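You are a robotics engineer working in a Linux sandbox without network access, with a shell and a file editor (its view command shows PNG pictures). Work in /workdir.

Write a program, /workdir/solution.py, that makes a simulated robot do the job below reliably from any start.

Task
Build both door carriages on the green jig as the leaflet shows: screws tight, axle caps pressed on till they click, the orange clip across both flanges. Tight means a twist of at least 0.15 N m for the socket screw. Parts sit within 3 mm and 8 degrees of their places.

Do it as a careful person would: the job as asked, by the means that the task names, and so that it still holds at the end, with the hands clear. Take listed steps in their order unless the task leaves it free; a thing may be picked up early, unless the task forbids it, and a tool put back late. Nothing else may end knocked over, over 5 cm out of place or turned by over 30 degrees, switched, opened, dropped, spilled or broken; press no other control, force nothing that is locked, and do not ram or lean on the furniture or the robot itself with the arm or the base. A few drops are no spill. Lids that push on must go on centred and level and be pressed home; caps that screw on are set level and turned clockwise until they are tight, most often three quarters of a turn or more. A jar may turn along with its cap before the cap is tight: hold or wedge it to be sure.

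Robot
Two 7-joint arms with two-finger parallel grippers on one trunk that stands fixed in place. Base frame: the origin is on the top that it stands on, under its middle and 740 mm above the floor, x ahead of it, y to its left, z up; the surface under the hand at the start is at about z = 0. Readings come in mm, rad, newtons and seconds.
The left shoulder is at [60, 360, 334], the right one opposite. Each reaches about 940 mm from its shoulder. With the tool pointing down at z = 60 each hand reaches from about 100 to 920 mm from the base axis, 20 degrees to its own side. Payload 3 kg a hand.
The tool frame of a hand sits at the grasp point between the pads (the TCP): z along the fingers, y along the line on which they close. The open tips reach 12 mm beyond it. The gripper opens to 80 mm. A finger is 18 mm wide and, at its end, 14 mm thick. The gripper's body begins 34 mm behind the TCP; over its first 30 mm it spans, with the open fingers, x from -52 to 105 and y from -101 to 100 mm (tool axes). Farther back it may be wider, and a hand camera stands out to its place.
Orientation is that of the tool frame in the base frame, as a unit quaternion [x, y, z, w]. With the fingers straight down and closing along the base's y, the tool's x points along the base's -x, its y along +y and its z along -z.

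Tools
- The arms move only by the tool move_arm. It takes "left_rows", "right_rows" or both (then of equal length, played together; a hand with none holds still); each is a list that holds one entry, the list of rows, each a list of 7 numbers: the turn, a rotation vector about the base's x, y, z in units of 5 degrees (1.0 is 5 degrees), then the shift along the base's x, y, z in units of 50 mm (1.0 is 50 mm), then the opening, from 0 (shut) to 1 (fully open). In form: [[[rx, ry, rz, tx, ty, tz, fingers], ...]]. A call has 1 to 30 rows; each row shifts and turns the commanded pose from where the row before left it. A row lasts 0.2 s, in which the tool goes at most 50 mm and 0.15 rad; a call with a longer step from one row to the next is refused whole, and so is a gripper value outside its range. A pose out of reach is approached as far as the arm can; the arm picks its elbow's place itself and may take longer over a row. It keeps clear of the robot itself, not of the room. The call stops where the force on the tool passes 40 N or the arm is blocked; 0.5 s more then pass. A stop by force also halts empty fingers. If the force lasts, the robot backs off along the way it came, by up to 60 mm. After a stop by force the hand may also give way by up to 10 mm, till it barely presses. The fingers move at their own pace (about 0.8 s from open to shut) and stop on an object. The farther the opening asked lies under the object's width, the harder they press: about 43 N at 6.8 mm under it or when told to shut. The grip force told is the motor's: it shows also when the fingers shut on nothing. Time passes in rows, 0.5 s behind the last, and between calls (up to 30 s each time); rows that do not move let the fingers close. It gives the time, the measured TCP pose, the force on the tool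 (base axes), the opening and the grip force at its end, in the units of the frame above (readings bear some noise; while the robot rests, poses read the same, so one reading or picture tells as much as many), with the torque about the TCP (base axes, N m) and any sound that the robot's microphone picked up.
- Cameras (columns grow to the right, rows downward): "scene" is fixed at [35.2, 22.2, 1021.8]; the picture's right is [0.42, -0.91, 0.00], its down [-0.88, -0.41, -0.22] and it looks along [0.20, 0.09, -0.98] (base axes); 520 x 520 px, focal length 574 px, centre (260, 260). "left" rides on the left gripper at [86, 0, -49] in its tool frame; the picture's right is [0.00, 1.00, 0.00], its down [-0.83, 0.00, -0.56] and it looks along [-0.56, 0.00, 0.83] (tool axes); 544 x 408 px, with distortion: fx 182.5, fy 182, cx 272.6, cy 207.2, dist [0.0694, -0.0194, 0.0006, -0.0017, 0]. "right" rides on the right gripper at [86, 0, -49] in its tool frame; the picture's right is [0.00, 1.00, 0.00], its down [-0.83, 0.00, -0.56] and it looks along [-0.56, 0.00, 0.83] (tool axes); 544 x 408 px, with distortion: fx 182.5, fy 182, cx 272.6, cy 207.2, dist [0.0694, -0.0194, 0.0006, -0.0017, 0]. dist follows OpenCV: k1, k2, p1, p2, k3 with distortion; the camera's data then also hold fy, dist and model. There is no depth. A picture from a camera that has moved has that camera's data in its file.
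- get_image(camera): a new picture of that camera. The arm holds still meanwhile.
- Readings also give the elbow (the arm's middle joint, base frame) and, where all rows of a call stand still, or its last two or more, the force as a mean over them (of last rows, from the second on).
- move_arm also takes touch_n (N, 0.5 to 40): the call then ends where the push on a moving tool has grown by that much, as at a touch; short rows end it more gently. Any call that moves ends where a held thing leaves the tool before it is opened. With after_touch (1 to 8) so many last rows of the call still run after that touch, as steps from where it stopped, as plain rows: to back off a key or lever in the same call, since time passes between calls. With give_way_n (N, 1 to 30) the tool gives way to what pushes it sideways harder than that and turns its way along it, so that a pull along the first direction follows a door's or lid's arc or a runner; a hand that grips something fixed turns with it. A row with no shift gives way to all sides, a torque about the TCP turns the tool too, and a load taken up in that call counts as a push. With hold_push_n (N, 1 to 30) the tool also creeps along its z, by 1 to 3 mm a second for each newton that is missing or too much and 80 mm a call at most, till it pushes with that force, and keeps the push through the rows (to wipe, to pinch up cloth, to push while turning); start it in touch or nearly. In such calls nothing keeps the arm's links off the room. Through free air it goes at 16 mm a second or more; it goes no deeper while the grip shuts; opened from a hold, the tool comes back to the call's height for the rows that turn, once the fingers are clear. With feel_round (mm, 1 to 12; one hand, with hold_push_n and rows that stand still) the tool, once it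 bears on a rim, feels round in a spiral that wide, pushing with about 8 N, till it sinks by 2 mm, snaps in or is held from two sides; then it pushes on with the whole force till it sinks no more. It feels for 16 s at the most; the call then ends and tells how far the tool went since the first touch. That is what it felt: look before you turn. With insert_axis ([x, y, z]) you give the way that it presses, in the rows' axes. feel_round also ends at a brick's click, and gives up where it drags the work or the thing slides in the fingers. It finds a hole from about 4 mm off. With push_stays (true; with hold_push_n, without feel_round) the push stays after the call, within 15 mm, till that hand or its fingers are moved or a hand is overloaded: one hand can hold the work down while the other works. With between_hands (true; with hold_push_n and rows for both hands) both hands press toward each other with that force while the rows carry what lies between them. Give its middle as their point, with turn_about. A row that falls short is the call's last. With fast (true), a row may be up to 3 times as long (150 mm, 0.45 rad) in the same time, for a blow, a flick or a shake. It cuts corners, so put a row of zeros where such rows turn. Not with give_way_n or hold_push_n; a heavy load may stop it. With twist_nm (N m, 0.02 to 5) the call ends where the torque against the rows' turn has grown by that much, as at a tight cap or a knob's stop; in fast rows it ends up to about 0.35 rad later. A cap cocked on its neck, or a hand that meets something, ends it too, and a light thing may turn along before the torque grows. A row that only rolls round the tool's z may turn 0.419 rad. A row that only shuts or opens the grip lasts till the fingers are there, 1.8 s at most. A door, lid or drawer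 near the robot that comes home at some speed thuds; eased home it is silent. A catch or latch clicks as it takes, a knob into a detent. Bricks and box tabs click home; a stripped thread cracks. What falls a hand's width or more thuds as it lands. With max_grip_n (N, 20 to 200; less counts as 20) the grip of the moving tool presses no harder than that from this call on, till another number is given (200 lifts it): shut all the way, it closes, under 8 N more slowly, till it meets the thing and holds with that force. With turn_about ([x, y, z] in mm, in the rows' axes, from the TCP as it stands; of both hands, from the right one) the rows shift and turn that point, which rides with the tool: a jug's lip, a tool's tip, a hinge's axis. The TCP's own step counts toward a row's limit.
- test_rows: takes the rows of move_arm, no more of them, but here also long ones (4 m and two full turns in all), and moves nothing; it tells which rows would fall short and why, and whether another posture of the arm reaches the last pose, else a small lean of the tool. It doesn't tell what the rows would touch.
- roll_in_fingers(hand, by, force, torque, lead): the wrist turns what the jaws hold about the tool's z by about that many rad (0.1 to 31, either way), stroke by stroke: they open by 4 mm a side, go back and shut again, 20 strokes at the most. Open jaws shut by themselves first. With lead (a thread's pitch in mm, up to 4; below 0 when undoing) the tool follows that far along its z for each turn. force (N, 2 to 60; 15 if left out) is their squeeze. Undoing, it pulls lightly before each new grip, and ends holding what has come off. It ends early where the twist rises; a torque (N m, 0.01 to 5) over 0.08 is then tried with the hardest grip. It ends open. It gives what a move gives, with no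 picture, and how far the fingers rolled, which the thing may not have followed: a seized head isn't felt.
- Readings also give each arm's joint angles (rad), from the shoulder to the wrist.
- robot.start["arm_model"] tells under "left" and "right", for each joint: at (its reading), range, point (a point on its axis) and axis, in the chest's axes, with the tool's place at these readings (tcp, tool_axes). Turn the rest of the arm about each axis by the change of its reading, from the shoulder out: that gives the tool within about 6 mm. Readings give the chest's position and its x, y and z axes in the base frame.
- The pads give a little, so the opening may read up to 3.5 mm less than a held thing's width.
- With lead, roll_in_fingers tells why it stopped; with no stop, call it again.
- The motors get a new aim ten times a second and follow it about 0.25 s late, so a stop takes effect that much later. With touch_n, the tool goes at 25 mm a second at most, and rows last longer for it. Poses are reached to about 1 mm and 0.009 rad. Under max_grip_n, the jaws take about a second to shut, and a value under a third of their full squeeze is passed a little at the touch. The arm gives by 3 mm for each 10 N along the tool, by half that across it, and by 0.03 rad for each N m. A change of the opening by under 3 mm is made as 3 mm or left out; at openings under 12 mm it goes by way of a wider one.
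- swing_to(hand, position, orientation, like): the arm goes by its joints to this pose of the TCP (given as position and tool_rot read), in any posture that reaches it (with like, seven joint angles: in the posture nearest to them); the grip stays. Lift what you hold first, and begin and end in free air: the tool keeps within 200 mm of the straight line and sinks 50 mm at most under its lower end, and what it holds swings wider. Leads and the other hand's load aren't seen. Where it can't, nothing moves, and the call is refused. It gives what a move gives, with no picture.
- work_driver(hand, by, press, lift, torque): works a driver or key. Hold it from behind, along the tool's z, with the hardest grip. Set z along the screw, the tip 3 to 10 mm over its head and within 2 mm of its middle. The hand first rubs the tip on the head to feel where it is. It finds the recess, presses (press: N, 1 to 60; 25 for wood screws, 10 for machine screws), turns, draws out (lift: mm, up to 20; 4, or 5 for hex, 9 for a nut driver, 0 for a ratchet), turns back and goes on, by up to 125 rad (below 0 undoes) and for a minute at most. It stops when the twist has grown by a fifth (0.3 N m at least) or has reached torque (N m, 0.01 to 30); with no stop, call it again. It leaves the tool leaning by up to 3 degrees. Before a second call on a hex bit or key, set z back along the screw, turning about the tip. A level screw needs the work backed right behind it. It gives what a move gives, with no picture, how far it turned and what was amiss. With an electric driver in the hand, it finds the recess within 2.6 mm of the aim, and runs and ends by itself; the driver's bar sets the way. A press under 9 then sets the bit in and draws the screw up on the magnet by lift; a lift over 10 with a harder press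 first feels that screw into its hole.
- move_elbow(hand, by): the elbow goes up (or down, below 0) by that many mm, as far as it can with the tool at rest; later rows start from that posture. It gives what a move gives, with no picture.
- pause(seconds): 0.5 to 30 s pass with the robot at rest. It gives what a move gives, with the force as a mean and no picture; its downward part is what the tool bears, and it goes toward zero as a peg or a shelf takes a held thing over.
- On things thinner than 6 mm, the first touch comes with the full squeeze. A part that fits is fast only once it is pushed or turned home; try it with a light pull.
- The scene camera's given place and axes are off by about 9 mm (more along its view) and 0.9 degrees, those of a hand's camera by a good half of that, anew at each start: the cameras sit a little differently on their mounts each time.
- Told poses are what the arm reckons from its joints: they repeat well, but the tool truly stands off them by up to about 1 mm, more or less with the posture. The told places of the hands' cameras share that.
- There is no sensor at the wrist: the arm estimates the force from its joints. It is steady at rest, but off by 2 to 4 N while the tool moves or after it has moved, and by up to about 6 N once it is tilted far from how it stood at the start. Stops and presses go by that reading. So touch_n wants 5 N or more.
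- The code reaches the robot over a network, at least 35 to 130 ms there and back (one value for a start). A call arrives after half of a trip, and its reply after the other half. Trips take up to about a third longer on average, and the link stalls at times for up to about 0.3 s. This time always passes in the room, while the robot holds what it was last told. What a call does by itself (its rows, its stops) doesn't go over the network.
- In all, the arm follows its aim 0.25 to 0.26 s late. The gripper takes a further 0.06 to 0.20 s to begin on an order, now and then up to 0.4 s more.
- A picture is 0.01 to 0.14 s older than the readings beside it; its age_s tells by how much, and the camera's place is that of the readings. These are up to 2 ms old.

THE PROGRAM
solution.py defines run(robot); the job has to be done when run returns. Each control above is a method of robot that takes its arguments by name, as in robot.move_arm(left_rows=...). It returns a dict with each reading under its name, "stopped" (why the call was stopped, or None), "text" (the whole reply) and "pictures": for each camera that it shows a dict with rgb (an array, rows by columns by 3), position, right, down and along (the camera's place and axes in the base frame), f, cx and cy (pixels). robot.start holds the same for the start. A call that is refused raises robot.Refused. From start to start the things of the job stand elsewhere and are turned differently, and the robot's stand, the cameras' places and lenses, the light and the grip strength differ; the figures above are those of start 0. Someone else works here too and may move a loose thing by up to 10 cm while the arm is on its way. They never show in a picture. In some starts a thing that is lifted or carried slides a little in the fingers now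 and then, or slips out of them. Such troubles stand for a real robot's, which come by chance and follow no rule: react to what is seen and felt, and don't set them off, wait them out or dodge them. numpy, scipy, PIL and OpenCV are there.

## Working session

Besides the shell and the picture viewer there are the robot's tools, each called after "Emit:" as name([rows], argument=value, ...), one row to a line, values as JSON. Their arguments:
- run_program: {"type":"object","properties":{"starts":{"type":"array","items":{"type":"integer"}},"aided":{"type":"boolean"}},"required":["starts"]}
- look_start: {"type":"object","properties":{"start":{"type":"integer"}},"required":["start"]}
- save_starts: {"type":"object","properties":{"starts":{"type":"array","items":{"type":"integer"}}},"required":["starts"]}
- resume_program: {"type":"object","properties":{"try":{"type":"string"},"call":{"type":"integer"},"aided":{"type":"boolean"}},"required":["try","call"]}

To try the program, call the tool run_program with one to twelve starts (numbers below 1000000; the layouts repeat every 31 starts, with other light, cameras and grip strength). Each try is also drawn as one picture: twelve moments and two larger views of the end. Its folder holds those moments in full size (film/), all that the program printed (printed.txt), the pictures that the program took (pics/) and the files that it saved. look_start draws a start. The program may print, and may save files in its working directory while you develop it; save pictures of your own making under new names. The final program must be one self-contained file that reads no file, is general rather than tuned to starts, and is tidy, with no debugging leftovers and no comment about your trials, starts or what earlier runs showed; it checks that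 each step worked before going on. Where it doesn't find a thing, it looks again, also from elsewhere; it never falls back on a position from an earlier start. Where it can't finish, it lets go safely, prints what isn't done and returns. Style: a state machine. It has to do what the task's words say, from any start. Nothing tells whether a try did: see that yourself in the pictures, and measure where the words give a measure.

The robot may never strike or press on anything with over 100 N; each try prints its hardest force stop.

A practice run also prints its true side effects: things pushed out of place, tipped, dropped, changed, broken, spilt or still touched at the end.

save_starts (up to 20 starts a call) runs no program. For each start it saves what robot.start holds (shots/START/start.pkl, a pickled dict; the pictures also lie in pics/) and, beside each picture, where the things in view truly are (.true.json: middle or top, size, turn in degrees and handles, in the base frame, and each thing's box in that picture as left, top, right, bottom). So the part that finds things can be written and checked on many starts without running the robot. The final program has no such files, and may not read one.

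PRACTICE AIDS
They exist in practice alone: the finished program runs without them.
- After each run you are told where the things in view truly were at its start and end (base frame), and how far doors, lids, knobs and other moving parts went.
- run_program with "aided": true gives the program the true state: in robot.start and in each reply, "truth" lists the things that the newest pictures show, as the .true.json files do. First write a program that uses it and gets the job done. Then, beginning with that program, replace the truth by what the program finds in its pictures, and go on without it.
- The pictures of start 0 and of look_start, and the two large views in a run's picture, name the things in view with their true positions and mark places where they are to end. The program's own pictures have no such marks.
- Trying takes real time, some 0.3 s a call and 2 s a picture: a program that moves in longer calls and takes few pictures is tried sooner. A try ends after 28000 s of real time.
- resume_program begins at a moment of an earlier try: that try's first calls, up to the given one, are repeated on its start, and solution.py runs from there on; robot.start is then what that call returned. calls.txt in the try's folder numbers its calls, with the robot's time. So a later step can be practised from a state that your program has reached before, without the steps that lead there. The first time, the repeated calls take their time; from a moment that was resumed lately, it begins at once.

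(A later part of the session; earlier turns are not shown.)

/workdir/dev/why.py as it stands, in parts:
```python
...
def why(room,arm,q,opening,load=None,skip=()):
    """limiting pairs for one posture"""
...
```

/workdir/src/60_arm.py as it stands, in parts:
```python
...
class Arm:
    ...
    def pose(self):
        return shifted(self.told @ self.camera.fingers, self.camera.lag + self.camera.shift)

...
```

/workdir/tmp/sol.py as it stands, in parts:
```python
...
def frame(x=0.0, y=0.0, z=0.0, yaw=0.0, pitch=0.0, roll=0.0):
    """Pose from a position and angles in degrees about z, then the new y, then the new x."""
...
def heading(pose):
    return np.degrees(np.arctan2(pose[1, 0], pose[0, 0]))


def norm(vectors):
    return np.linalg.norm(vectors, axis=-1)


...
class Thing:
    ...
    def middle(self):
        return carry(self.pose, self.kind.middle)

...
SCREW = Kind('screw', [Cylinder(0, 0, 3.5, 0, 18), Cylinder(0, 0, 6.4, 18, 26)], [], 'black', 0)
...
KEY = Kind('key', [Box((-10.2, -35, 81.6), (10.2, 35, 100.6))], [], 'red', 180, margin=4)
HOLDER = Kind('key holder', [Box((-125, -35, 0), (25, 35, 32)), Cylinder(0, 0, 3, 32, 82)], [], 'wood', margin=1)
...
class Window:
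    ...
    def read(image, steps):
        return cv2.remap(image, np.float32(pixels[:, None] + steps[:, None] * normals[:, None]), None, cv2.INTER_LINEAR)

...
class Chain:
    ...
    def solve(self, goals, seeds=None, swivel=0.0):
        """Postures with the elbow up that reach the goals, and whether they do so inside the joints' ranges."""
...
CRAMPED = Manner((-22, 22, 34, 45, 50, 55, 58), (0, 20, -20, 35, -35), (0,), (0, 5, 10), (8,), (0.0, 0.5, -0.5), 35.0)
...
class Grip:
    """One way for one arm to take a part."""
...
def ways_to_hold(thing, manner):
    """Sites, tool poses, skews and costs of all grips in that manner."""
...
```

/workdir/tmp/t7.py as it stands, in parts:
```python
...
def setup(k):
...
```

```bash
cd /workdir; cat src/90_job.py; cat dev/spy.py dev/build.sh dev/lg.sh dev/rec.py dev/drops.py
```

```text
# --------------------------------------------------------------------------------------- state machine

TOUR = [                        # x, y, z, yaw and tilt of the right tool for the survey; the left one mirrors them
    (270, -560, 190, -45, 25), (380, -590, 200, -20, 0), (420, -380, 200, 0, 0), (330, -290, 190, 15, 25),
    (400, -200, 140, -50, 5), (400, -80, 200, 0, 0), (360, -60, 135, 170, 0), (330, -110, 130, 85, 0),
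    (160, -100, 190, 65, 25), (290, 50, 180, 110, 20)]
SETTLED = np.array([1.5, 1.5, 0.01, 1e-4, 1e-4, 0.015])    # play of a thing whose place is known well
GRIPPED = np.array([1.0, 0.3, 0.01, 1e-4, 1e-4, 0.01])     # play of a part on the table between shut fingers
STEADY = np.array([0.2, 0.2, 0.2, 0.002, 0.002, 0.003])    # play of a carried part
SLID = np.array([0.2, 0.2, 5.0, 0.002, 0.002, 0.003])      # the same if it has slid down in the fingers
TWIST = 0.23                    # N m at which a screw counts as tight
MOST_SETBACKS = 14              # for one place


class State(Enum):
    SURVEY = auto()             # calibrate the cameras and find everything
    CHOOSE = auto()             # decide which part to take next, and how
    SEARCH = auto()             # look for a part that is missing
    APPROACH = auto()           # go above the part and look at it closely
    PICK = auto()               # take it
    STAGE = auto()              # lay it down where it can be taken in a better grip
    CARRY = auto()              # bring it above its place
    FIT = auto()                # lower it by touch and let go
    PRESS = auto()              # push a cap home that was let go before it clicked
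    CHECK = auto()              # see that it sits in its place
    TIGHTEN = auto()            # turn a screw till it is tight
    REVIEW = auto()             # look over the finished work
    RECOVER = auto()            # get clear after trouble
    FINISH = auto()             # take the hands away and report
    END = auto()


class Job:
    """Each state has a method of its name, which gives the next state or raises Trouble."""

    def __init__(self, robot):
        self.link, self.room = Link(robot), Room()
        self.arms = [Arm(self.link, self.room, side) for side in ('right', 'left')]
        self.planner = Planner(self.room)
        self.places, self.place = [], None
        self.grip, self.direct, self.turn = None, False, 0.0
        self.views = {arm: [] for arm in self.arms}
        self.vetted = set()                     # loose parts that are known to stay within reach
        self.setbacks, self.trouble = Counter(), None
        self.sweeps = 0
        self.clicks = 0                         # heard before the present part came to its place

    def step(self, state):
        try:
            return getattr(self, state.name.lower())()
        except Trouble as trouble:
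            self.trouble = trouble
            self.setbacks[self.place] += 1
            return State.FINISH if self.setbacks[self.place] > MOST_SETBACKS else State.RECOVER

    def use(self, arm):
        for self.arm in sorted(self.arms, key=lambda other: other is arm):
            if self.arm is not arm:
                self.arm.park()
        self.room.working = arm

    def survey(self):
        for self.arm in self.arms:
            x, _, z = self.arm.pose[:3, 3]
            if x > 435:
                self.arm.line(shifted(self.arm.pose, [430 - x, 0, max(310 - z, 0)]), 40)
        stray = 25 * self.setbacks[None]
        for arm in self.arms:
            self.use(arm)
            self.views[arm] = []
            for x, y, z, yaw, tilt in TOUR:
                try:
                    arm.travel(tool_frame(x, y * arm.sign, z + stray / 2, yaw * arm.sign + stray, tilt), opening=80)
                except Blocked:
                    continue
                self.views[arm].append(arm.look())
            if len(self.views[arm]) < 5:
                raise Trouble(f'the {arm.side} camera could not be shown around')
            arm.camera.calibrate(self.views[arm])
        views = [view for arm in self.arms for view in self.views.pop(arm)]
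        if not self.room.learn_fixtures(views) and (self.room.jig is None or not self.setbacks[None]):
            raise Trouble('the jig, the leaflet or the key was not found')
        while views:
            self.room.observe(views.pop(0))
        self.places = lay_out(self.room.jig)
        return State.CHOOSE

    def missing(self):
        """Kinds of which fewer parts are known than are still needed."""
        needed = Counter(place.kind for place in self.places if not place.part)
        return needed - Counter(thing.kind for thing in self.room.loose)

    def choose(self):
        self.place = next((place for place in self.places if not place.done), None)
        if self.place is None:
            return State.REVIEW
        if self.place.part:
            return State.TIGHTEN
        parts = [thing for thing in self.room.loose if thing.kind is self.place.kind]
        if not self.missing():
            self.room.traces.clear()
        if self.room.traces or not parts:
            return State.SEARCH
        for thing in [thing for thing in self.room.loose if thing not in self.vetted]:
            on_jig = thing.middle[2] > 15 and self.room.jig.distance(thing.skin).min() < 25
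            if on_jig or self.planner.will_be_stranded(thing, self.places):
                self.grip, self.direct = self.planner.fetch([thing], self.place_for(thing.kind))
                self.direct &= thing.kind is self.place.kind
                if self.grip:
                    return State.APPROACH
            self.vetted.add(thing)
        self.grip, self.direct = self.planner.fetch(parts, self.place)
        if self.grip is None:
            raise Trouble(f'no way to take a {self.place.kind.name}')
        return State.APPROACH

    def place_for(self, kind):
        places = [place for place in self.places if place.kind is kind]
        return next((place for place in places if not place.part), places[-1])

    def search(self):
        if not self.room.traces:
            self.sweeps += 1
            if self.sweeps > 3:
                self.trouble = Trouble(f'no {self.place.kind.name} was found')
                return State.FINISH
            shift = 45 * (self.sweeps - 2)
            self.room.traces = [np.array([x + shift, y, 0.0]) for y in range(-660, 661, 165) for x in (90, 280, 470)]
        spot = min(self.room.traces, key=lambda trace: norm(trace - self.arm.pose[:3, 3]))
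        self.room.traces = [trace for trace in self.room.traces if norm(trace - spot) > 30]
        view = self.look_at(spot, 240)
        if view:
            self.room.observe(view)
        return State.CHOOSE

    def look_at(self, point, distance, unlike=None):
        """A picture of a point by the arm that gets there best; None if neither does."""
        vantage = self.planner.vantage(point, distance, self.arms, unlike)
        if vantage:
            self.use(vantage[0])
            self.arm.travel(*vantage[1:], opening=80)
            return self.arm.look()

    def approach(self):
        grip, planned = self.grip, self.grip.pose
        self.use(grip.arm)
        self.planner.spoilt.append(grip.hover)
        self.arm.travel(grip.hover, grip.posture, grip.opening)
        view = self.arm.look()
        shown = grip.thing in self.room.observe(view)
        if grip.thing not in self.room.loose:
            self.planner.spoilt.pop()
            return State.CHOOSE
        seen = self.room.refit(grip.thing, view, ON_TOP, rough=(6, 3))
        if not (shown or seen.outline > 0.45 and seen.support > 0.3):
            self.room.loose.remove(grip.thing)
            self.room.traces.append(grip.thing.middle)
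            raise Trouble(f'the {grip.thing.kind.name} is not where it was')
        grip.thing.pose = seen.thing.pose
        distance, angle = gap(planned, grip.pose)
        if distance > 3 or angle > 6:
            self.planner.spoilt.pop()
            self.vetted.discard(grip.thing)
            return State.CHOOSE
        return State.PICK

    def pick(self):
        arm, grip, goal = self.arm, self.grip, self.grip.pose
        name = grip.thing.kind.name
        arm.settle(backed_off(goal, 24))
        arm.feel(goal, 9)
        if gap(arm.pose, goal)[0] > 2.5:
            raise Trouble(f'the fingers met something on their way to the {name}')
        arm.grip(0)
        if not max(grip.site.width - 4, 1.5) < arm.opening < grip.site.width + 1.5:
            raise Trouble(f'the fingers did not close on the {name}')
        across = arm.pose[:3, 1]
        lying = shifted(goal @ grip.load.pose, across * (across @ (arm.pose - goal)[:3, 3]))
        self.room.loose.remove(grip.thing)
        level = np.c_[np.cross(across, UP), across, UP]
        seen = self.room.refit(Thing(grip.thing.kind, lying), arm.look(), GRIPPED, axes=level)
        arm.load = Thing(grip.thing.kind, inverse(arm.pose) @ (seen.thing.pose if seen.support > 0.3 else lying))
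        self.planner.spoilt.pop()
        arm.withdraw(grip.rise)
        return State.CARRY if self.direct else State.STAGE

    def measure_load(self, view):
        """Updates how the part sits in the fingers."""
        held = Thing(self.arm.load.kind, view.tool @ self.arm.load.pose)
        steady, slid = self.room.refit(held, view, STEADY), self.room.refit(held, view, SLID, rough=(10, 6, 3))
        if slid.support > max(steady.support + 0.08, 0.25) and gap(slid.thing.pose, held.pose)[0] > 1.3:
            self.arm.load.pose = inverse(view.tool) @ slid.thing.pose

    def stage(self):
        arm, width = self.arm, self.grip.site.width
        self.setbacks[self.place] += 0.5
        self.measure_load(arm.look())
        pose, posture = self.planner.free_spot(arm, arm.load, width, self.place_for(arm.load.kind))
        self.planner.spoilt.append(pose)
        arm.travel(backed_off(pose, 45), posture)
        arm.line(backed_off(pose, 12))
        arm.feel(pose, 6, step=2)
        self.room.loose.append(Thing(arm.load.kind, pose @ arm.load.pose, doubt=3))
        self.planner.spoilt.pop()
        arm.grip(loosened(width) + 6)
        arm.withdraw(45)
        return State.CHOOSE

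    def over_seat(self, height):
        """The tool pose that holds the part so far above its seat."""
        return shifted(self.place.seat @ frame(yaw=self.turn) @ inverse(self.arm.load.pose), height * UP)

    def above_seat(self):
        """How far the part still is above its seat."""
        return (self.arm.pose - self.over_seat(0))[2, 3]

    def line_up(self):
        """Measures the part and what is to carry it in one picture, and sets the one right over the other."""
        view = self.arm.look()
        self.measure_load(view)
        for carrier in {carrier for carrier, _ in self.place.anchors}:
            seen = self.room.refit(carrier.part, view, SETTLED)
            if seen.support > 0.3:
                carrier.part.pose = seen.thing.pose
        self.arm.settle(self.over_seat(self.place.entry + 4), 12)

    def carry(self):
        arm = self.arm
        cost, self.turn, posture = self.planner.seating(arm, arm.load, self.grip.site.width, self.place, -2)
        if not np.isfinite(cost):
            return State.STAGE
        arm.travel(self.over_seat(self.place.hover), posture)
        self.line_up()
        return State.FIT

    def fit(self):
        arm, place = self.arm, self.place
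        self.clicks = self.link.clicks
        try:
            self.line_up()
            if place.kind is CAP:
                self.snap_on()
            else:
                self.set_down()
            arm.grip(loosened(self.grip.site.width))
        except Dropped:
            arm.grip(loosened(self.grip.site.width))
        arm.withdraw(40, 10)
        return State.CHECK

    def lower(self, height, force, step):
        self.arm.feel(shifted(self.arm.pose, (height - self.above_seat()) * UP), force, step)

    @property
    def clicked(self):
        return self.link.clicks > self.clicks

    def set_down(self):
        place = self.place
        for _ in range(2):
            self.lower(place.drop - 1, 7, 2)
            if self.above_seat() < place.drop + 3:
                break
            self.arm.feel_round(4, 8)
        if self.above_seat() > place.drop + 3:
            raise Trouble(f'the {place.name} did not go down')
        if place.kind is CLIP:
            self.lower(-4, 12, 1)

    def snap_on(self):
        self.lower(0, 7, 2)
        if not self.clicked:
            self.arm.feel_round(4, 25)
        if not self.clicked and self.above_seat() < 3:
            self.lower(-7, 28, 1)
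        if not self.clicked:
            raise Trouble(f'the {self.place.name} did not click')

    def press(self):
        arm, pose, posture = self.planner.thumb(self.place.seat @ frame(z=11.7))
        self.use(arm)
        arm.travel(shifted(pose, 35 * UP), posture, opening=13)
        arm.grip(0)
        arm.settle(shifted(pose, 12 * UP))
        arm.feel(shifted(pose, -8 * UP), 30, 1.5)
        arm.withdraw(40)
        arm.grip(40)
        if not self.clicked:
            self.room.traces.append(self.place.seat[:3, 3])
            raise Trouble(f'the {self.place.name} did not click')
        return State.CHECK

    def seated(self, thing, view):
        """The thing as the view shows it if it sits at that pose, else None."""
        seen = self.room.refit(thing, view, SETTLED)
        return seen.thing if seen.support > 0.2 and gap(seen.thing.pose, thing.pose)[0] < 2.8 else None

    def confirm(self, thing):
        """Like seated, by a look from where the hand is and, if need be, by one from another side."""
        view = self.arm.look()
        found = self.seated(thing, view)
        if not found and (view := self.look_at(thing.middle, 130, view.eye)):
            found = self.seated(thing, view)
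        return found

    def check(self):
        place = self.place
        if place.kind is CAP and not self.clicked and self.confirm(Thing(CAP, shifted(place.seat, 2 * UP))):
            return State.PRESS
        place.part = self.confirm(Thing(place.kind, place.seat)) if place.kind is not CAP or self.clicked else None
        if not place.part:
            self.room.traces.append(place.seat[:3, 3])
            raise Trouble(f'the {place.name} does not sit in its place')
        place.done = place.kind is not SCREW
        self.room.fitted.append(place.part)
        return State.CHOOSE

    def tighten(self):
        place, block = self.place, self.place.anchors[0][0].part
        arm, pose, posture = self.planner.wrench(place.seat, block.pose)
        self.use(arm)
        arm.travel(shifted(pose, 35 * UP), posture, opening=19)
        seen = self.room.refit(place.part, arm.look(), SETTLED)
        pose[:2, 3] = (seen.thing.pose if seen.support > 0.3 else place.seat)[:2, 3]
        start = pose @ frame(yaw=-STROKE / 2)
        arm.settle(shifted(start, 14 * UP))
        arm.feel(start, 9)
        stops = 0
        for stroke in range(34):
            if gap(arm.pose, start)[0] > 2.5:
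                raise Trouble('the fingers did not get down around the screw')
            arm.grip(0)
            if not 9 < arm.opening < 14:
                raise Trouble('the fingers did not close on the screw')
            stops = stops + 1 if arm.roll(STROKE, twist_nm=TWIST if stroke < 24 else 0.17) else 0
            arm.grip(19)
            if stops == 3:
                break
            arm.roll(-np.degrees(turn_between(start, arm.pose) @ start[:3, 2]))
            if gap(arm.pose, start)[0] > 1:
                arm.line(start)
        arm.line(shifted(arm.pose, 35 * UP), rests=1)
        sunk = Thing(SCREW, shifted(place.seat, -4 * UP))
        seen = self.room.refit(sunk, arm.look(), SETTLED)
        if stops < 3:
            raise Trouble(f'the {place.name} did not get tight')
        place.part.pose, place.done = sunk.pose, True
        return State.CHOOSE

    def review(self):
        doubtful, eyes = self.places, {}
        for carriage in self.places[:2] * 2:
            view = self.look_at(carriage.part.middle, 150, eyes.get(carriage)) if doubtful else None
            if view:
                eyes[carriage] = view.eye
                doubtful = [place for place in doubtful if not self.seated(place.part, view)]
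        for place in doubtful:
            place.done = False
        self.trouble = Trouble('not seen in place at the end')
        if not doubtful or any(place.kind not in (CAP, CLIP) for place in doubtful):
            return State.FINISH
        for place in doubtful:
            self.room.fitted.remove(place.part)
            self.room.traces.append(place.part.middle)
            place.part = None
        raise self.trouble

    def recover(self):
        arm = self.arm
        if not arm.load and arm.order == 0:
            arm.grip(max(arm.opening + 7, 20))
        if arm.pose[2, 3] < 90:
            with suppress(Blocked):
                arm.withdraw(50)
        if not self.places:
            return State.SURVEY
        return State.STAGE if arm.load else State.CHOOSE

    def finish(self):
        undone = [place.name for place in self.places if not place.done] if self.places else ['everything']
        print(f'Not done: {", ".join(undone)} ({self.trouble}).' if undone else 'Both carriages are built.')
        with suppress(Trouble):
            if self.recover() is State.STAGE:
                self.stage()
        for arm in sorted(self.arms, key=lambda arm: arm is not self.arm):
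            with suppress(Trouble):
                arm.park()
        return State.END


def run(robot):
    job, state = Job(robot), State.SURVEY
    while state is not State.END:
        state = job.step(state)


# ---- development spy (not part of the final program)
import pickle, time, os, sys, traceback
LOGF = open('log.txt', 'w', buffering=1); REC = []; CTX = {'state': None, 'job': None, 'truth': []}
def say(*a): print(*a, file=LOGF)
def r1(v): return np.round(np.array(v, float), 1).tolist()
NAMES = {'bracket': 'roller bracket', 'block': 'anti-jump block', 'wheel': 'door wheel', 'clip': 'pair clip', 'cap': 'axle cap', 'screw': 'socket screw', 'jig': 'jig'}
def true_of(th):
    c = [t for t in CTX['truth'] if t['name'] == NAMES.get(th.kind.name)]
    if not c: return ''
    t = min(c, key=lambda t: norm(np.array(t['centre']) - th.middle))
    return f"TRUE d={r1(np.array(t['centre']) - th.middle)} yaw={t['yaw']} tilt={t['tilt']}"
_call = Link.call
def call(s, control, **k):
    t = time.time()
    try: r = _call(s, control, **k)
    except Blocked as e: say('      REFUSED', e); raise
    if control == 'get_image': CTX['img'] = r; return r
    side = k.get('hand') or ('left' if 'left_rows' in k else 'right'); rows = k.get(side + '_rows', [[]])[0]
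    o = {a: b for a, b in k.items() if not a.endswith('_rows') and a not in ('hand', 'like', 'orientation', 'position', 'insert_axis')}
    extra = [l[:150] for l in r['text'].split('\n') if not l.startswith(('left', 'right', 'chest', 'clock', 'stops so', 'hardest press'))]
    CTX['n'] = CTX.get('n', 0) + 1
    say(f"      #{CTX['n']} {r['clock']:.1f} {control[:5]} {side[0]} n={len(rows)} {o or ''} at {r[side + '_position']} F{r[side + '_wrist_force']} op {r[side + '_opening']} {extra or ''}")
    CTX['text'] = r['text']
    return r
Link.call = call
def look(s):
    o = s.link.call('get_image', camera=s.side); CTX['truth'] = o.get('truth', []); CTX['n'] = CTX.get('n', 0) + 1
    others = np.vstack([arm.balls(arm.joints) for arm in s.room.arms if arm is not s])
    v = View(s.camera, o['pictures'][s.side], s.told, s.opening, others); j = CTX['job']
    REC.append(dict(n=CTX['n'], state=CTX['state'], side=s.side, told=s.told, opening=s.opening, others=others, truth=CTX['truth'], pic={a: b for a, b in o['pictures'][s.side].items() if a != 'rgb'},
        png=cv2.imencode('.png', np.asarray(o['pictures'][s.side]['rgb']))[1], place=j.place and j.place.name, load=s.load and (s.load.kind.name, s.load.pose.copy()), joints=[a.joints for a in j.arms],
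        loose=[(t.kind.name, t.pose.copy(), t.doubt) for t in j.room.loose], fitted=[(p.name, p.part.pose.copy()) for p in j.places if p.part], jig=j.room.jig and j.room.jig.pose.copy()))
    say(f"      #{CTX['n']} look {s.side[0]} [{len(REC) - 1}]")
    return v
Arm.look = look
_refit = Room.refit
def refit(s, thing, view, play, *a, **k):
    seen = _refit(s, thing, view, play, *a, **k); nm = [n for n, v in globals().items() if v is play]
    say(f"    refit {thing.kind.name} {nm} moved {r1(seen.thing.middle - thing.middle)} turn {r1(np.degrees(turn_between(thing.pose, seen.thing.pose)))} sup {seen.support:.2f} out {seen.outline:.2f} shown {seen.shown:.2f} -> {r1(seen.thing.middle)} {heading(seen.thing.pose):.1f}", true_of(seen.thing))
    return seen
Room.refit = refit
_step = Job.step
def step(s, state):
    CTX['state'], CTX['job'] = state.name, s; t = time.process_time(); old = s.trouble
    say(f"== {state.name} {s.place and s.place.name} #{CTX.get('n', 0)}")
    new = _step(s, state)
    if s.trouble is not old: say('  !! TROUBLE', s.trouble); CTX.setdefault('troubles', []).append(f"#{CTX['n']} {state.name} {s.place and s.place.kind.name}: {str(s.trouble)[:70]}")
    if state is State.SURVEY: say('  loose', [(t.kind.name, r1(t.middle), round(float(t.doubt), 1)) for t in s.room.loose], 'missing', {k.name: n for k, n in s.missing().items()})
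    if state is State.CHOOSE and new is State.APPROACH:
        g = s.grip; say(f"  grip {g.thing.kind.name} {r1(g.thing.middle)} {g.arm.side} direct={s.direct} yaw {heading(g.pose @ frame(pitch=180)):.0f} tilt {np.degrees(np.arcsin(g.pose[2, 0])):.0f} skew {g.skew} site {g.site.x},{g.site.y} op {g.opening} cost {g.cost:.1f} cpu {time.process_time() - t:.1f}")
    CTX.setdefault('count', Counter())[state.name] += 1
    return new
Job.step = step
_run = run
def run(robot):
    t = time.time()
    try: _run(robot)
    except Exception: say(traceback.format_exc()); print(traceback.format_exc()[-700:])
    j = CTX['job']
    pickle.dump(dict(rec=REC, start={k: v for k, v in robot.start.items() if k != 'pictures'}, cams={a.side: a.camera.__dict__ for a in j.arms}, fixtures=[(t.kind.name, t.pose) for t in j.room.fixtures]), open('rec.pkl', 'wb'))
    c = CTX.get('count', Counter())
    print(f"clock {j.link.readings['clock']:.0f} real {time.time() - t:.0f} cpu {time.process_time():.0f} calls {CTX['n']} stage {c['STAGE']} search {c['SEARCH']} approach {c['APPROACH']}")
    for x in CTX.get('troubles', [])[:8]: print(x)
def restore(robot, name, n):
    """a Job as it stood at the look numbered n of an earlier run"""
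    d = pickle.load(open(f'/workdir/runs/{name}/rec.pkl', 'rb')); r = [x for x in d['rec'] if x['n'] <= n][-1]
    nxt = [x for x in d['rec'] if x['n'] > n and x['state'] != 'SURVEY']
    if r['state'] in ('SURVEY', 'CHECK', 'TIGHTEN'): r = dict(nxt[0], side=r['side'], load=None)
    for k in ('arm_model',): robot.start[k] = d['start'][k]
    KINDS = {k.name: k for k in (BRACKET, BLOCK, SCREW, WHEEL, CAP, CLIP, JIG, TABS, KEY, HOLDER, LEAFLET, STAND, WALL)}
    j = Job(robot); room = j.room; CTX['job'] = j; CTX['n'] = n
    for a in j.arms:
        a.camera.__dict__.update(d['cams'][a.side])
        if a.side == r['side']: j.arm = room.working = a
    room.fixtures = [Thing(KINDS[k], P) for k, P in d['fixtures']]; room.jig = Thing(JIG, r['jig']); room.loose = [Thing(KINDS[k[0]], *k[1:]) for k in r['loose']]
    j.places = lay_out(room.jig)
    for p in j.places:
        if p.name in dict(r['fitted']):
            p.part = Thing(p.kind, dict(r['fitted'])[p.name]); room.fitted.append(p.part); p.done = p.kind is not SCREW or p.part.pose[2, 3] < 20
    j.place = next((p for p in j.places if not p.done), None)
    return j
def drive(j, state, until=lambda j, s: False):
    while state is not State.END and not until(j, state): state = j.step(state)
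    return state
#!/bin/bash
cd /workdir; cat src/*.py > solution.py; [ "$1" = final ] || cat dev/spy.py >> solution.py; python -c "import ast;ast.parse(open('solution.py').read())" && wc -l solution.py
#!/bin/bash
# lg.sh run from to
awk -v a=$2 -v b=$3 '{ if (match($0,/#[0-9]+/)) n=substr($0,RSTART+1,RLENGTH-1)+0; if (n>=a && n<=b) print }' /workdir/runs/$1/log.txt | sed -E 's/stopped in row [0-9]* \([a-z]* hand\)://; s/; the commanded.*//; s/the force on the tool changed by as much as was asked/TOUCH/; s/the torque grew by the amount asked/TWIST/; s/move_ //; s/^ +/ /; s/-0\.0/0/g; s/\.0([],])/\1/g; s/, /,/g' | cut -c1-200
import sys; sys.path.insert(0,'/workdir/dev')
from data import *
S=load(); np.set_printoptions(suppress=True,linewidth=200,precision=1)
from sol import *
KINDS={k.name:k for k in (BRACKET,BLOCK,SCREW,WHEEL,CAP,CLIP,JIG,TABS,KEY,HOLDER,LEAFLET,STAND,WALL)}
NAMES = {'bracket': 'roller bracket', 'block': 'anti-jump block', 'wheel': 'door wheel', 'clip': 'pair clip', 'cap': 'axle cap', 'screw': 'socket screw'}
class Run:
    def __init__(s,name):
        s.d=pickle.load(open(glob.glob(f'/workdir/runs/{name}*/rec.pkl')[0] if '_' not in name else f'/workdir/runs/{name}/rec.pkl','rb')); s.rec=s.d['rec']; s.cams={}
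        for side,c in s.d['cams'].items(): s.cams[side]=Camera(); s.cams[side].__dict__.update(c)
        for side,c in s.cams.items():
            if c.told_mount is None:
                sh=c.shift; c.__init__(); c.calibrate([s.view(i) for i,r in enumerate(s.rec) if r['side']==side and r['state']=='SURVEY']); c.shift=sh
    def view(s,i):
        r=s.rec[i]; return View(s.cams[r['side']],dict(r['pic'],rgb=cv2.imdecode(r['png'],1)),r['told'],r['opening'],r['others'])
    def held(s,i,v):
        n,P=s.rec[i]['load']; return Thing(KINDS[n],v.tool@P)
    def fitted(s,i):
        return [Thing(KINDS[n.split()[0] if ' on ' in n or ' in ' in n else n.split()[-1]],P) for n,P in s.rec[i]['fitted']]
    def true(s,i,th):
        c=[t for t in s.rec[i]['truth'] if t['name']==NAMES[th.kind.name]]
        return min(c,key=lambda t:norm(np.array(t['centre'])-th.middle)) if c else None
    def room(s,i):
        class R: start=dict(s.d['start'])
        link=Link(R); room=Room(); arms=[Arm(link,room,x) for x in ('right','left')]; r=s.rec[i]
        room.fixtures=[Thing(KINDS[n],P) for n,P in s.d['fixtures']]; room.jig=Thing(JIG,r['jig']); room.loose=[Thing(KINDS[n],P,d) for n,P,d in r['loose']]; room.fitted=s.fitted(i)
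        for a,q in zip(arms,r['joints']):
            a.camera=s.cams[a.side]; put(a,q)
            if a.side==r['side']:
                room.working=a; a.load=r['load'] and Thing(KINDS[r['load'][0]],r['load'][1]); link.readings[a.side+'_opening']=r['opening']
        return room,arms
def put(a,q):
    P=a.chain.forward(q[None])[0][0]; L=a.link.readings; L[a.side+'_joint angles']=q; L[a.side+'_position']=P[:3,3]; L[a.side+'_tool_rot']=Rotation.from_matrix(P[:3,:3]).as_quat()
def crop(v,centre,things=(),half=45,size=360,text='',blockers=()):
    c=np.round(v.project(np.array(centre,float))); z=size/(2*half)
    im=cv2.warpAffine(v.rgb,np.c_[np.eye(2)*z,size/2-c*z],(size,size),flags=cv2.INTER_CUBIC)
    for t,col in zip(things,[(255,0,255),(0,255,255),(255,255,0),(0,255,0)]*9):
        p,_=visible_edges(v,t,[b for b in list(things)+list(blockers) if b is not t and norm(b.middle-t.middle)>5])
        for q in (v.project(carry(t.pose,p))-c)*z+size/2: cv2.circle(im,tuple(np.round(q*8).astype(int)),10,col,-1,cv2.LINE_AA,3)
    cv2.putText(im,text,(4,14),0,0.45,(255,255,0),1); return im
exec(open('/workdir/dev/rec.py').read())
def cases(runs=('031_start34','031_start37','031_start40','031_start41','031_start38')):
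    for name in runs:
        R=Run(name)
        for kind,first,x,spot in pickle.load(open(f'/workdir/runs/{name}/drops.pkl','rb')):
            I=[i for i in range(first,min(first+4,len(R.rec))) if R.rec[i]['state']=='DROP '+kind]
            c=[t for t in R.rec[I[-1]]['truth'] if t['name']==x['name']]
            t=min(c,key=lambda t:norm(np.array(t['centre'])-x['centre'])) if c else x
            yield R,name,KINDS[kind],I,t,norm(np.array(t['centre'])-x['centre'])
```

```bash
cd /workdir; cat tmp/t7.py; cat dev/why.py; cat dev/data.py; ls runs | tail -30; ls shots | wc -l; ls shots
```

```text
exec(open('/workdir/tmp/t6.py').read().split('for k in map')[0])
from why import why
def setup(k):
    st,V,T=calibrated(S,k)
    class R: start=dict(st)
    link=Link(R); room=Room(); arms=[Arm(link,room,s) for s in ('right','left')]
    room.learn_fixtures(V)
    for v in V: room.observe(v)
    def put(a,q):
        P=a.chain.forward(q[None])[0][0]; link.readings[a.side+'_joint angles']=q; link.readings[a.side+'_position']=P[:3,3]; link.readings[a.side+'_tool_rot']=Rotation.from_matrix(P[:3,:3]).as_quat()
    for a in arms: put(a,a.parking)
    return room,arms,Planner(room),put
if __name__=='__main__':
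  for k in (0,1,6):
    room,arms,pl,put=setup(k); places=lay_out(room.jig)
    for p in places[:4]: p.part=Thing(p.kind,p.seat); room.fitted.append(p.part)
    room.loose=[]
    site,local,skew,c=next(ways_to_hold(SCREW,True)); load=Grip(arms[0],Thing(SCREW,frame()),site,local,0,20,0).load
    for p in places[4:6]:
        poses=np.array([p.seat@frame(yaw=t)@inverse(load.pose) for t in range(0,360,30)])
        for a in arms:
            q,fine=a.chain.solve(shifted(poses,4.2*UP)); qh,fh=a.chain.solve(shifted(poses,p.hover*UP),q); c=room.clearance(a,q,19.5)
            print(k,p.seat[:2,3],a.side,' '.join(f'{round(heading(P@frame(pitch=180)))}:{"x" if not f else "h" if not g else round(x,1)}' for P,f,g,x in zip(poses,fine,fh,c)),pl.seating(a,load,13,p)[:2])
    print(poses[0,2,3],[why(room,a,q[i],19.5) for i in range(0,12,3)])
import numpy as np
from sol import *
def why(room,arm,q,opening,load=None,skip=()):
    """limiting pairs for one posture"""
    poses,limbs=arm.chain.limbs(q[None]); small,palm=room.hand_balls(opening,load); hand=np.vstack([small,palm])
    c=np.concatenate([carry(poses,hand[:,:3]),limbs[:,:,:3]],1)[0]; r=np.r_[hand[:,3],limbs[0,:,3]+5]
    def nm(i): return 'finger' if i<len(small) else f'palm{hand[i,:3].round().tolist()}' if i<len(hand) else f'limb{i-len(hand)}'
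    out=[]
    d=c[len(small):,2]-r[len(small):]; out.append((d.min(),'table',nm(len(small)+d.argmin())))
    for t in room.things+room.body+[o.foot for o in room.arms]:
        if t in skip: continue
        d=t.distance(c)-r
        if t is arm.foot: d[len(hand):len(hand)+16]=99
        out.append((d.min(),t.kind.name,nm(d.argmin())))
    P=slice(len(small),len(hand)); ap=norm(c[P,None]-limbs[0,None,:9,:3])-r[P,None]-limbs[0,:9,3]; out.append((ap.min()-16,'self',nm(len(small)+np.unravel_index(ap.argmin(),ap.shape)[0])))
    for o in room.arms:
        if o is not arm:
            b=o.balls(o.parking); ap=norm(c[len(small):,None]-b[:,:3])-r[len(small):,None]-b[:,3]; i,j=np.unravel_index(ap.argmin(),ap.shape); out.append((ap.min()-15,f'other{j}',nm(len(small)+i)))
    return [(round(float(d),1),a,b) for d,a,b in sorted(out)[:2]]
import pickle,numpy as np,glob,sys,cv2,time
def load(*names):
    g={}
    src=''.join(open(f).read() for f in sorted(glob.glob('/workdir/src/*.py')) if not names or any(n in f for n in names))
    open('/workdir/tmp/sol.py','w').write(src); sys.path.insert(0,'/workdir/tmp'); import sol; return sol
def survey(k):
    st,L=pickle.load(open(f'/workdir/runs/022_start{k}/survey.pkl','rb'))
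    T={}
    for h,o,r in L:
        for t in o['truth']: T[(t['name'],tuple(t['centre']))]=t
    return st,L,list(T.values())
def grid(ims,cols,fn='/workdir/tmp/a.png',rgb=True):
    ims=list(ims)
    while len(ims)%cols: ims.append(0*ims[0])
    im=np.vstack([np.hstack(ims[i:i+cols]) for i in range(0,len(ims),cols)])
    cv2.imwrite(fn,im[...,::-1] if rgb and im.ndim==3 else im)
def views_of(S,L,cams=None):
    cams=cams or {s:S.Camera() for s in('right','left')}
    V=[]
    for h,o,r in L:
        tool=S.rigid(r[h+'_position'],S.Rotation.from_quat(r[h+'_tool_rot']).as_matrix())
        v=S.View(cams[h],o['pictures'][h],tool,r[h+'_opening']); v.side=h; V.append(v)
    return cams,V
def calibrated(S,k):
    st,L,T=survey(k); out=pickle.load(open('/workdir/tmp/cal.pkl','rb'))
    cams={s:S.Camera() for s in('right','left')}
    for s,c in cams.items(): c.__dict__.update(out[k,s])
    return st,views_of(S,L,cams)[1],T
def truth_things(S,T):
    K={'roller bracket':S.BRACKET,'anti-jump block':S.BLOCK,'door wheel':S.WHEEL,'pair clip':S.CLIP,'axle cap':S.CAP,'socket screw':S.SCREW,'hex key':S.KEY,'screw holder':S.HOLDER}
    out=[]
    for t in T:
        if t['name'] not in K: continue
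        k=K[t['name']]; x,y,z=t['centre']
        if k is S.SCREW: P=S.frame(x,y,z)@S.frame(z=-13)
        else: P=S.frame(x,y,0 if k is S.KEY else t['foot_top_z'][0],t['yaw'])
        out.append(S.Thing(k,P))
    return out
022_start3
022_start4
022_start5
022_start6
022_start7
022_start8
022_start9
023_start31
024_start31
025_start3
025_start6
026_start10
026_start7
026_start8
026_start9
027_start0
027_start1
027_start11
027_start2
027_start5
027_start6
028_start11
029_start11
030_start11
031_start34
031_start36
031_start37
031_start38
031_start40
031_start41
12
0
1
10
11
2
3
4
5
6
7
8
9
```

```bash
cd /workdir; cat tmp/t6.py | head -20; cat > tmp/t14.py <<'E'
exec(open('/workdir/tmp/t7.py').read().split("if __name__")[0])
room,arms,pl,put=setup(2)
th=min([t for t in room.loose if t.kind is SCREW],key=lambda t:norm(t.middle[:2]-[421,-421]))
print(th.middle,heading(th.pose),[ (t.kind.name,t.pose[:3,3].round(),round(heading(t.pose))) for t in room.fixtures if t.kind in(KEY,HOLDER)])
for site,local,skew,c in ways_to_hold(th,CRAMPED):
    if site.yaw==0 and abs(skew)<=20:
        g=Grip(arms[0],th,site,local,skew,21,35,0); 
        if c-site.cost-abs(skew)/3-abs(np.degrees(np.arcsin(g.pose[2,0])))/5>1: continue
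        q,f=arms[0].chain.solve(g.pose[None])
        print(round(heading(g.pose@frame(pitch=180))),round(np.degrees(np.arcsin(g.pose[2,0]))),skew,f[0],why(room,arms[0],q[0],21))
E
python tmp/t14.py
```

```text
import sys; sys.path.insert(0,'/workdir/dev')
from data import *
S=load(); np.set_printoptions(suppress=True,linewidth=200,precision=0)
from sol import *
def tiltof(p): return round(float(np.degrees(np.arcsin(p[2,0]))))
for k in map(int,sys.argv[1:]) if sys.argv[1:] else range(12):
    st,V,T=calibrated(S,k); t0=time.time()
    class R: start=dict(st)
    link=Link(R); room=Room(); arms=[Arm(link,room,s) for s in ('right','left')]
    room.learn_fixtures(V)
    for v in V: room.observe(v)
    def put(a,q):
        P=a.chain.forward(q[None])[0][0]; link.readings[a.side+'_joint angles']=q; link.readings[a.side+'_position']=P[:3,3]; link.readings[a.side+'_tool_rot']=Rotation.from_matrix(P[:3,:3]).as_quat()
    for a in arms: put(a,a.parking)
    pl=Planner(room); out=[]; t0=time.time()
    def use(a,q):
        for b in arms: put(b,q if b is a else b.parking)
        room.working=a
    for place in lay_out(room.jig):
        txt=place.kind.name[:3]+':'
[ 421. -421.    5.] 48.51070298540001 [('key', array([ 416., -379.,   -0.]), 108), ('key holder', array([ 416., -380.,   -0.]), -72)]
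49 -22 0 True [(-24.2, 'key', 'palm[-36.0, 25.0, -56.0]'), (-17.1, 'key holder', 'finger')]
69 -22 20 True [(-21.7, 'key', 'palm[-36.0, 25.0, -56.0]'), (-14.3, 'key holder', 'finger')]
29 -22 -20 False [(-30.2, 'key', 'palm[-15.0, 36.0, -78.0]'), (-17.1, 'key holder', 'finger')]
49 22 0 True [(-30.3, 'key', 'palm[15.0, 36.0, -78.0]'), (-17.8, 'key holder', 'finger')]
69 22 20 True [(-30.3, 'key', 'palm[15.0, 36.0, -78.0]'), (-17.4, 'key holder', 'finger')]
29 22 -20 True [(-30.3, 'key', 'palm[15.0, 36.0, -78.0]'), (-23.1, 'key holder', 'palm[15.0, 36.0, -51.0]')]
49 34 0 True [(-24.5, 'key', 'palm[15.0, 12.0, -78.0]'), (-18.6, 'key holder', 'palm[15.0, 36.0, -51.0]')]
69 34 20 True [(-30.7, 'key', 'palm[15.0, 12.0, -78.0]'), (-16.2, 'key holder', 'finger')]
29 34 -20 True [(-29.4, 'key', 'palm[15.0, 36.0, -78.0]'), (-16.3, 'key holder', 'finger')]
49 45 0 True [(-24.1, 'key', 'palm[15.0, 12.0, -78.0]'), (-16.7, 'key holder', 'finger')]
69 45 20 True [(-24.7, 'key', 'palm[15.0, 12.0, -78.0]'), (-22.3, 'key holder', 'palm[-36.0, 25.0, -56.0]')]
29 45 -20 True [(-18.8, 'key', 'palm[15.0, 36.0, -78.0]'), (-16.7, 'key holder', 'finger')]
49 50 0 True [(-17.9, 'key', 'palm[15.0, 12.0, -78.0]'), (-17.8, 'key holder', 'finger')]
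69 50 20 True [(-28.3, 'key holder', 'palm[-36.0, 25.0, -56.0]'), (-20.0, 'key', 'palm[15.0, 12.0, -78.0]')]
29 50 -20 True [(-17.8, 'key holder', 'finger'), (-12.4, 'key', 'palm[15.0, 36.0, -78.0]')]
49 55 0 True [(-17.5, 'key holder', 'palm[-15.0, 85.0, -51.0]'), (-12.7, 'key', 'palm[15.0, 12.0, -78.0]')]
69 55 20 True [(-31.1, 'key holder', 'palm[-36.0, 25.0, -56.0]'), (-15.8, 'key', 'palm[15.0, 12.0, -78.0]')]
29 55 -20 True [(-17.2, 'key holder', 'finger'), (-6.7, 'key', 'palm[15.0, 36.0, -78.0]')]
49 58 0 True [(-17.7, 'key holder', 'palm[-15.0, 85.0, -51.0]'), (-10.2, 'key', 'palm[15.0, 12.0, -78.0]')]
69 58 20 True [(-31.0, 'key holder', 'palm[-36.0, 25.0, -56.0]'), (-13.7, 'key', 'palm[15.0, 12.0, -78.0]')]
29 58 -20 True [(-16.9, 'key holder', 'finger'), (-3.7, 'key', 'palm[15.0, 36.0, -78.0]')]
-131 -22 0 False [(-27.3, 'key', 'palm[-15.0, -36.0, -78.0]'), (-15.7, 'key holder', 'finger')]
-111 -22 20 False [(-26.6, 'key', 'palm[15.0, -12.0, -78.0]'), (-15.2, 'key holder', 'palm[15.0, -12.0, -51.0]')]
-151 -22 -20 True [(-30.3, 'key', 'palm[-15.0, -36.0, -78.0]'), (-23.1, 'key holder', 'palm[-15.0, -36.0, -51.0]')]
-131 22 0 True [(-20.4, 'key', 'palm[15.0, -36.0, -78.0]'), (-17.1, 'key holder', 'finger')]
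-111 22 20 True [(-17.0, 'key', 'palm[90.0, -8.0, -48.0]'), (-14.3, 'key holder', 'finger')]
-151 22 -20 False [(-30.8, 'key', 'palm[15.0, -36.0, -78.0]'), (-17.8, 'key holder', 'finger')]
-131 34 0 True [(-17.7, 'key', 'palm[90.0, -8.0, -48.0]'), (-17.2, 'key holder', 'finger')]
-111 34 20 True [(-17.7, 'key', 'palm[90.0, -8.0, -48.0]'), (-14.8, 'key holder', 'finger')]
-151 34 -20 True [(-19.7, 'key', 'palm[15.0, -36.0, -78.0]'), (-17.2, 'key holder', 'finger')]
-131 45 0 True [(-16.7, 'key holder', 'finger'), (-9.1, 'key', 'palm[90.0, -8.0, -48.0]')]
-111 45 20 True [(-15.9, 'key holder', 'finger'), (-10.4, 'key', 'palm[90.0, -8.0, -48.0]')]
-151 45 -20 True [(-16.7, 'key holder', 'finger'), (-5.9, 'key', 'palm[15.0, -36.0, -78.0]')]
-131 50 0 True [(-17.0, 'key holder', 'finger'), (-5.1, 'key', 'palm[90.0, -8.0, -48.0]')]
-111 50 20 True [(-16.3, 'key holder', 'finger'), (-6.7, 'key', 'palm[90.0, -8.0, -48.0]')]
-151 50 -20 True [(-17.0, 'key holder', 'finger'), (-2.7, 'key', 'palm[15.0, -36.0, -51.0]')]
-131 55 0 True [(-15.7, 'key holder', 'finger'), (0.6, 'key', 'palm[90.0, -8.0, -48.0]')]
-111 55 20 True [(-15.4, 'key holder', 'finger'), (0.2, 'key', 'palm[90.0, -8.0, -48.0]')]
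-151 55 -20 True [(-17.1, 'key holder', 'finger'), (-1.3, 'key', 'palm[15.0, -36.0, -51.0]')]
-131 58 0 True [(-16.8, 'key holder', 'finger'), (0.1, 'table', 'palm[-36.0, -25.0, -56.0]')]
-111 58 20 True [(-13.6, 'key holder', 'finger'), (0.1, 'table', 'palm[-36.0, 25.0, -56.0]')]
-151 58 -20 True [(-16.9, 'key holder', 'finger'), (-1.0, 'key', 'palm[15.0, -36.0, -51.0]')]
```

```bash
cd /workdir; for r in 028 029 030; do echo == $r; head -c 1500 runs/${r}_start11/printed.txt; done; cat tmp/x1.py | head -40
```

```text
== 028
59 50 right hand would fall short: row 15, 16, 17, 18, 19, 20, 21, 22, 23, 24, 25, 26, 27, 28, 29, 30 (row 15: the arm would meet the robot's body; short by 5.0 mm and 0.0 rad; no clear posture reaches the last pose from here; it does with the tool turned by [-0.436, -0.017, 0.279] rad about the base axes)
30 50 right hand would fall short: row 15, 16, 17, 18, 19, 20, 21, 22, 23, 24, 25, 26, 27, 28, 29, 30 (row 15: the arm would meet the robot's body; short by 4.0 mm and 0.0 rad; no clear posture reaches the last pose from here; it does with the tool turned by [-0.384, 0.209, 0.279] rad about the base axes)
Traceback (most recent call last):
  File "solution.py", line 2026, in run
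    c = CTX['count']
        ~~~^^^^^^^^^
KeyError: 'count'
== 029
90 34: 152 156 155 156 206 | 45: 138 138 136 193 217 | 53: 125 124 122 206 221
60 34: 154 158 156 158 155 | 45: 139 140 138 140 139 | 53: 128 126 124 126 128
30 34: 154 158 156 158 154 | 45: 139 139 138 139 139 | 53: 126 125 122 125 126
0 34: 152 155 153 154 150 | 45: 136 136 134 136 135 | 53: 123 122 120 122 123
-30 34: 148 150 149 150 145 | 45: 132 132 130 132 130 | 53: 119 116 116 118 119
-60 34: 144 146 146 146 142 | 45: 128 128 126 129 128 | 53: 116 114 112 115 116
90 -22 swing_to was refused: it found no way there; nothing moved
left 90 0 158 158 155 158 164
90 50 out of reach of the left arm
left 60 -22 140 140 136 140 140
left 60 0 237x 237x 237x 237x 237x
left 60 50 132 132 130 132 132
30 -22 swing_to was refused: it found no way there; nothing moved
30 0 swing_to was refused: it found no way there; nothing moved
left 30 50 132 130 128 130 130
clock 165 real 155 cpu 2 calls 71 stage 0 search 0 approach 0
== 030
0 out of reach of the right arm
34 15.0 tip model 15.6 [ 3.1 -2.2 -1.7] [0.48 0.35 0.5 ]
45 14.9 tip model 15.3 [ 1.7 -2.9 -0.4] [ 0.28 -0.13  0.39]
50 14.7 tip model 15.1 [ 2.4 -4.2 -0.5] [ 0.38 -0.13  0.66]
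53 14.4 tip model 14.8 [ 0.9 -3.   0.2] [ 0.11 -0.25  0.54]
56 17.5 tip model 14.6 [ 1.5 -1.8 -1.1] [ 0.03 -0.09  0.44]
59 21.5 tip model 14.3 [ 3.7 -2.1  2.1] [ 0.09 -0.11  0.78]
62 24.8 tip model 13.9 [ 3.  -3.8 -0.5] [ 0.28 -0.02  0.81]
-22 out of reach of the right arm
-26 out of reach of the right arm
-30 out of reach of the right arm
clock 138 real 41 cpu 1 calls 80 stage 0 search 0 approach 0

def _run(robot):
    j = restore(robot, '027_start11', 49); right, left = j.arms
    j.use(right)
    for tilt in (0, 34, 45, 50, 53, 56, 59, 62, -22, -26, -30):
        P = tool_frame(230, -120, 50, 0 if tilt > 0 else 180, tilt) if tilt > 0 else tool_frame(300, -400, 50, -60, tilt)
        if tilt > 0: P = tool_frame(300, -420, 50, -80, tilt)
        try:
            right.travel(P, opening=24)
            right.line(shifted(P, -15 * UP), rests=1)
            right.feel(shifted(P, -45 * UP), 6, 1.5); z = right.pose[2, 3]; f = right.reading('wrist_force'); t = right.reading('wrist_torque')
            l = np.radians(tilt); print(tilt, round(z, 1), 'tip model', round(TIP * np.cos(l) + 9 * abs(np.sin(l)), 1), f, t)
            right.line(P)
        except Trouble as e: print(tilt, e)
```

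```bash
cd /workdir; for d in runs/02[5-7]_*; do [ -f $d/log.txt ] && grep -B2 -H "left the fingers" $d/log.txt | grep -v "^--" | sed -E 's/runs\///; s/\/log.txt//; s/ +/ /g' | grep -v TROUBLE | cut -c1-260; done | head -60; ls runs/027_start0; tail -5 runs/027_start0/printed.txt
```

```text
025_start3- #115 204.2 move_ r n=28 at [438.4, -32.4, 252.9] F[-1.6, 0.2, 0.5] op 21.4 
025_start3- #116 206.5 move_ r n=9 at [408.1, -58.1, 62.1] F[-2.1, -1.3, 0.9] op 0.0 ['stopped in row 9 (right hand): the held thing left the tool; the commanded pose is now the measured one']
025_start3-== CARRY wheel on the left axle of the right bracket #708
025_start3- #709 965.7 move_ l n=23 at [385.4, 54.8, 69.7] F[1.0, 1.7, -0.4] op 0.0 ['stopped in row 16 (left hand): the held thing left the tool; the commanded pose is now the measured one']
025_start3-== CARRY wheel on the left axle of the right bracket #722
025_start3- #723 982.5 move_ l n=9 at [283.6, -57.9, 72.9] F[1.2, -0.1, 1.3] op 0.0 ['stopped in row 9 (left hand): the held thing left the tool; the commanded pose is now the measured one']
025_start3- #758 1030.8 swing l n=0 at [266.2, 555.1, 94.3] F[3.9, 0.2, -0.9] op 33.0 
025_start3- #759 1036.2 move_ l n=28 at [474.0, 195.5, 103.9] F[1.1, -0.1, -0.8] op 0.0 ['stopped in row 24 (left hand): the held thing left the tool; the commanded pose is now the measured one']
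027_start11- refit wheel ['SLID'] moved [0.1, -0.3, 0.9] turn [0.0, 0.0, 0.0] sup 0.79 out 0.87 shown 0.77 -> [201.9, 437.8, 58.2] 0.1 TRUE d=[0.1, 0.2, -1.2] yaw=163.0 tilt=0
027_start11- #513 774.9 move_ l n=19 at [300.7, 338.8, 63.6] F[-3.5, 0.0, 0.7] op 0.0 ['stopped in row 9 (left hand): the held thing left the tool; the commanded pose is now the measured one']
027_start11- refit wheel ['SLID'] moved [0.0, -0.0, 0.3] turn [0.0, 0.0, -0.0] sup 0.46 out 0.83 shown 0.77 -> [293.0, 374.1, 60.1] 0.1 TRUE d=[-0.0, -0.1, -0.1] yaw=125.0 tilt=0
027_start11- #526 792.5 move_ l n=12 at [296.9, 159.0, 62.9] F[-2.0, 0.3, 0.7] op 0.0 ['stopped in row 10 (left hand): the held thing left the tool; the commanded pose is now the measured one']
027_start11-== CARRY cap on the right axle of the left bracket #582
027_start11- #583 888.9 move_ l n=28 at [358.9, -311.9, 128.7] F[0.2, 0.4, -0.5] op 0.0 ['stopped in row 4 (left hand): the held thing left the tool; the commanded pose is now the measured one']
calls.txt
film
film.png
log.txt
pics
printed.txt
rec.pkl
solution.py
Both carriages are built.
clock 922 real 1425 cpu 43 calls 632 stage 5 search 0 approach 21
#629 REVIEW None: not seen in place at the end
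```

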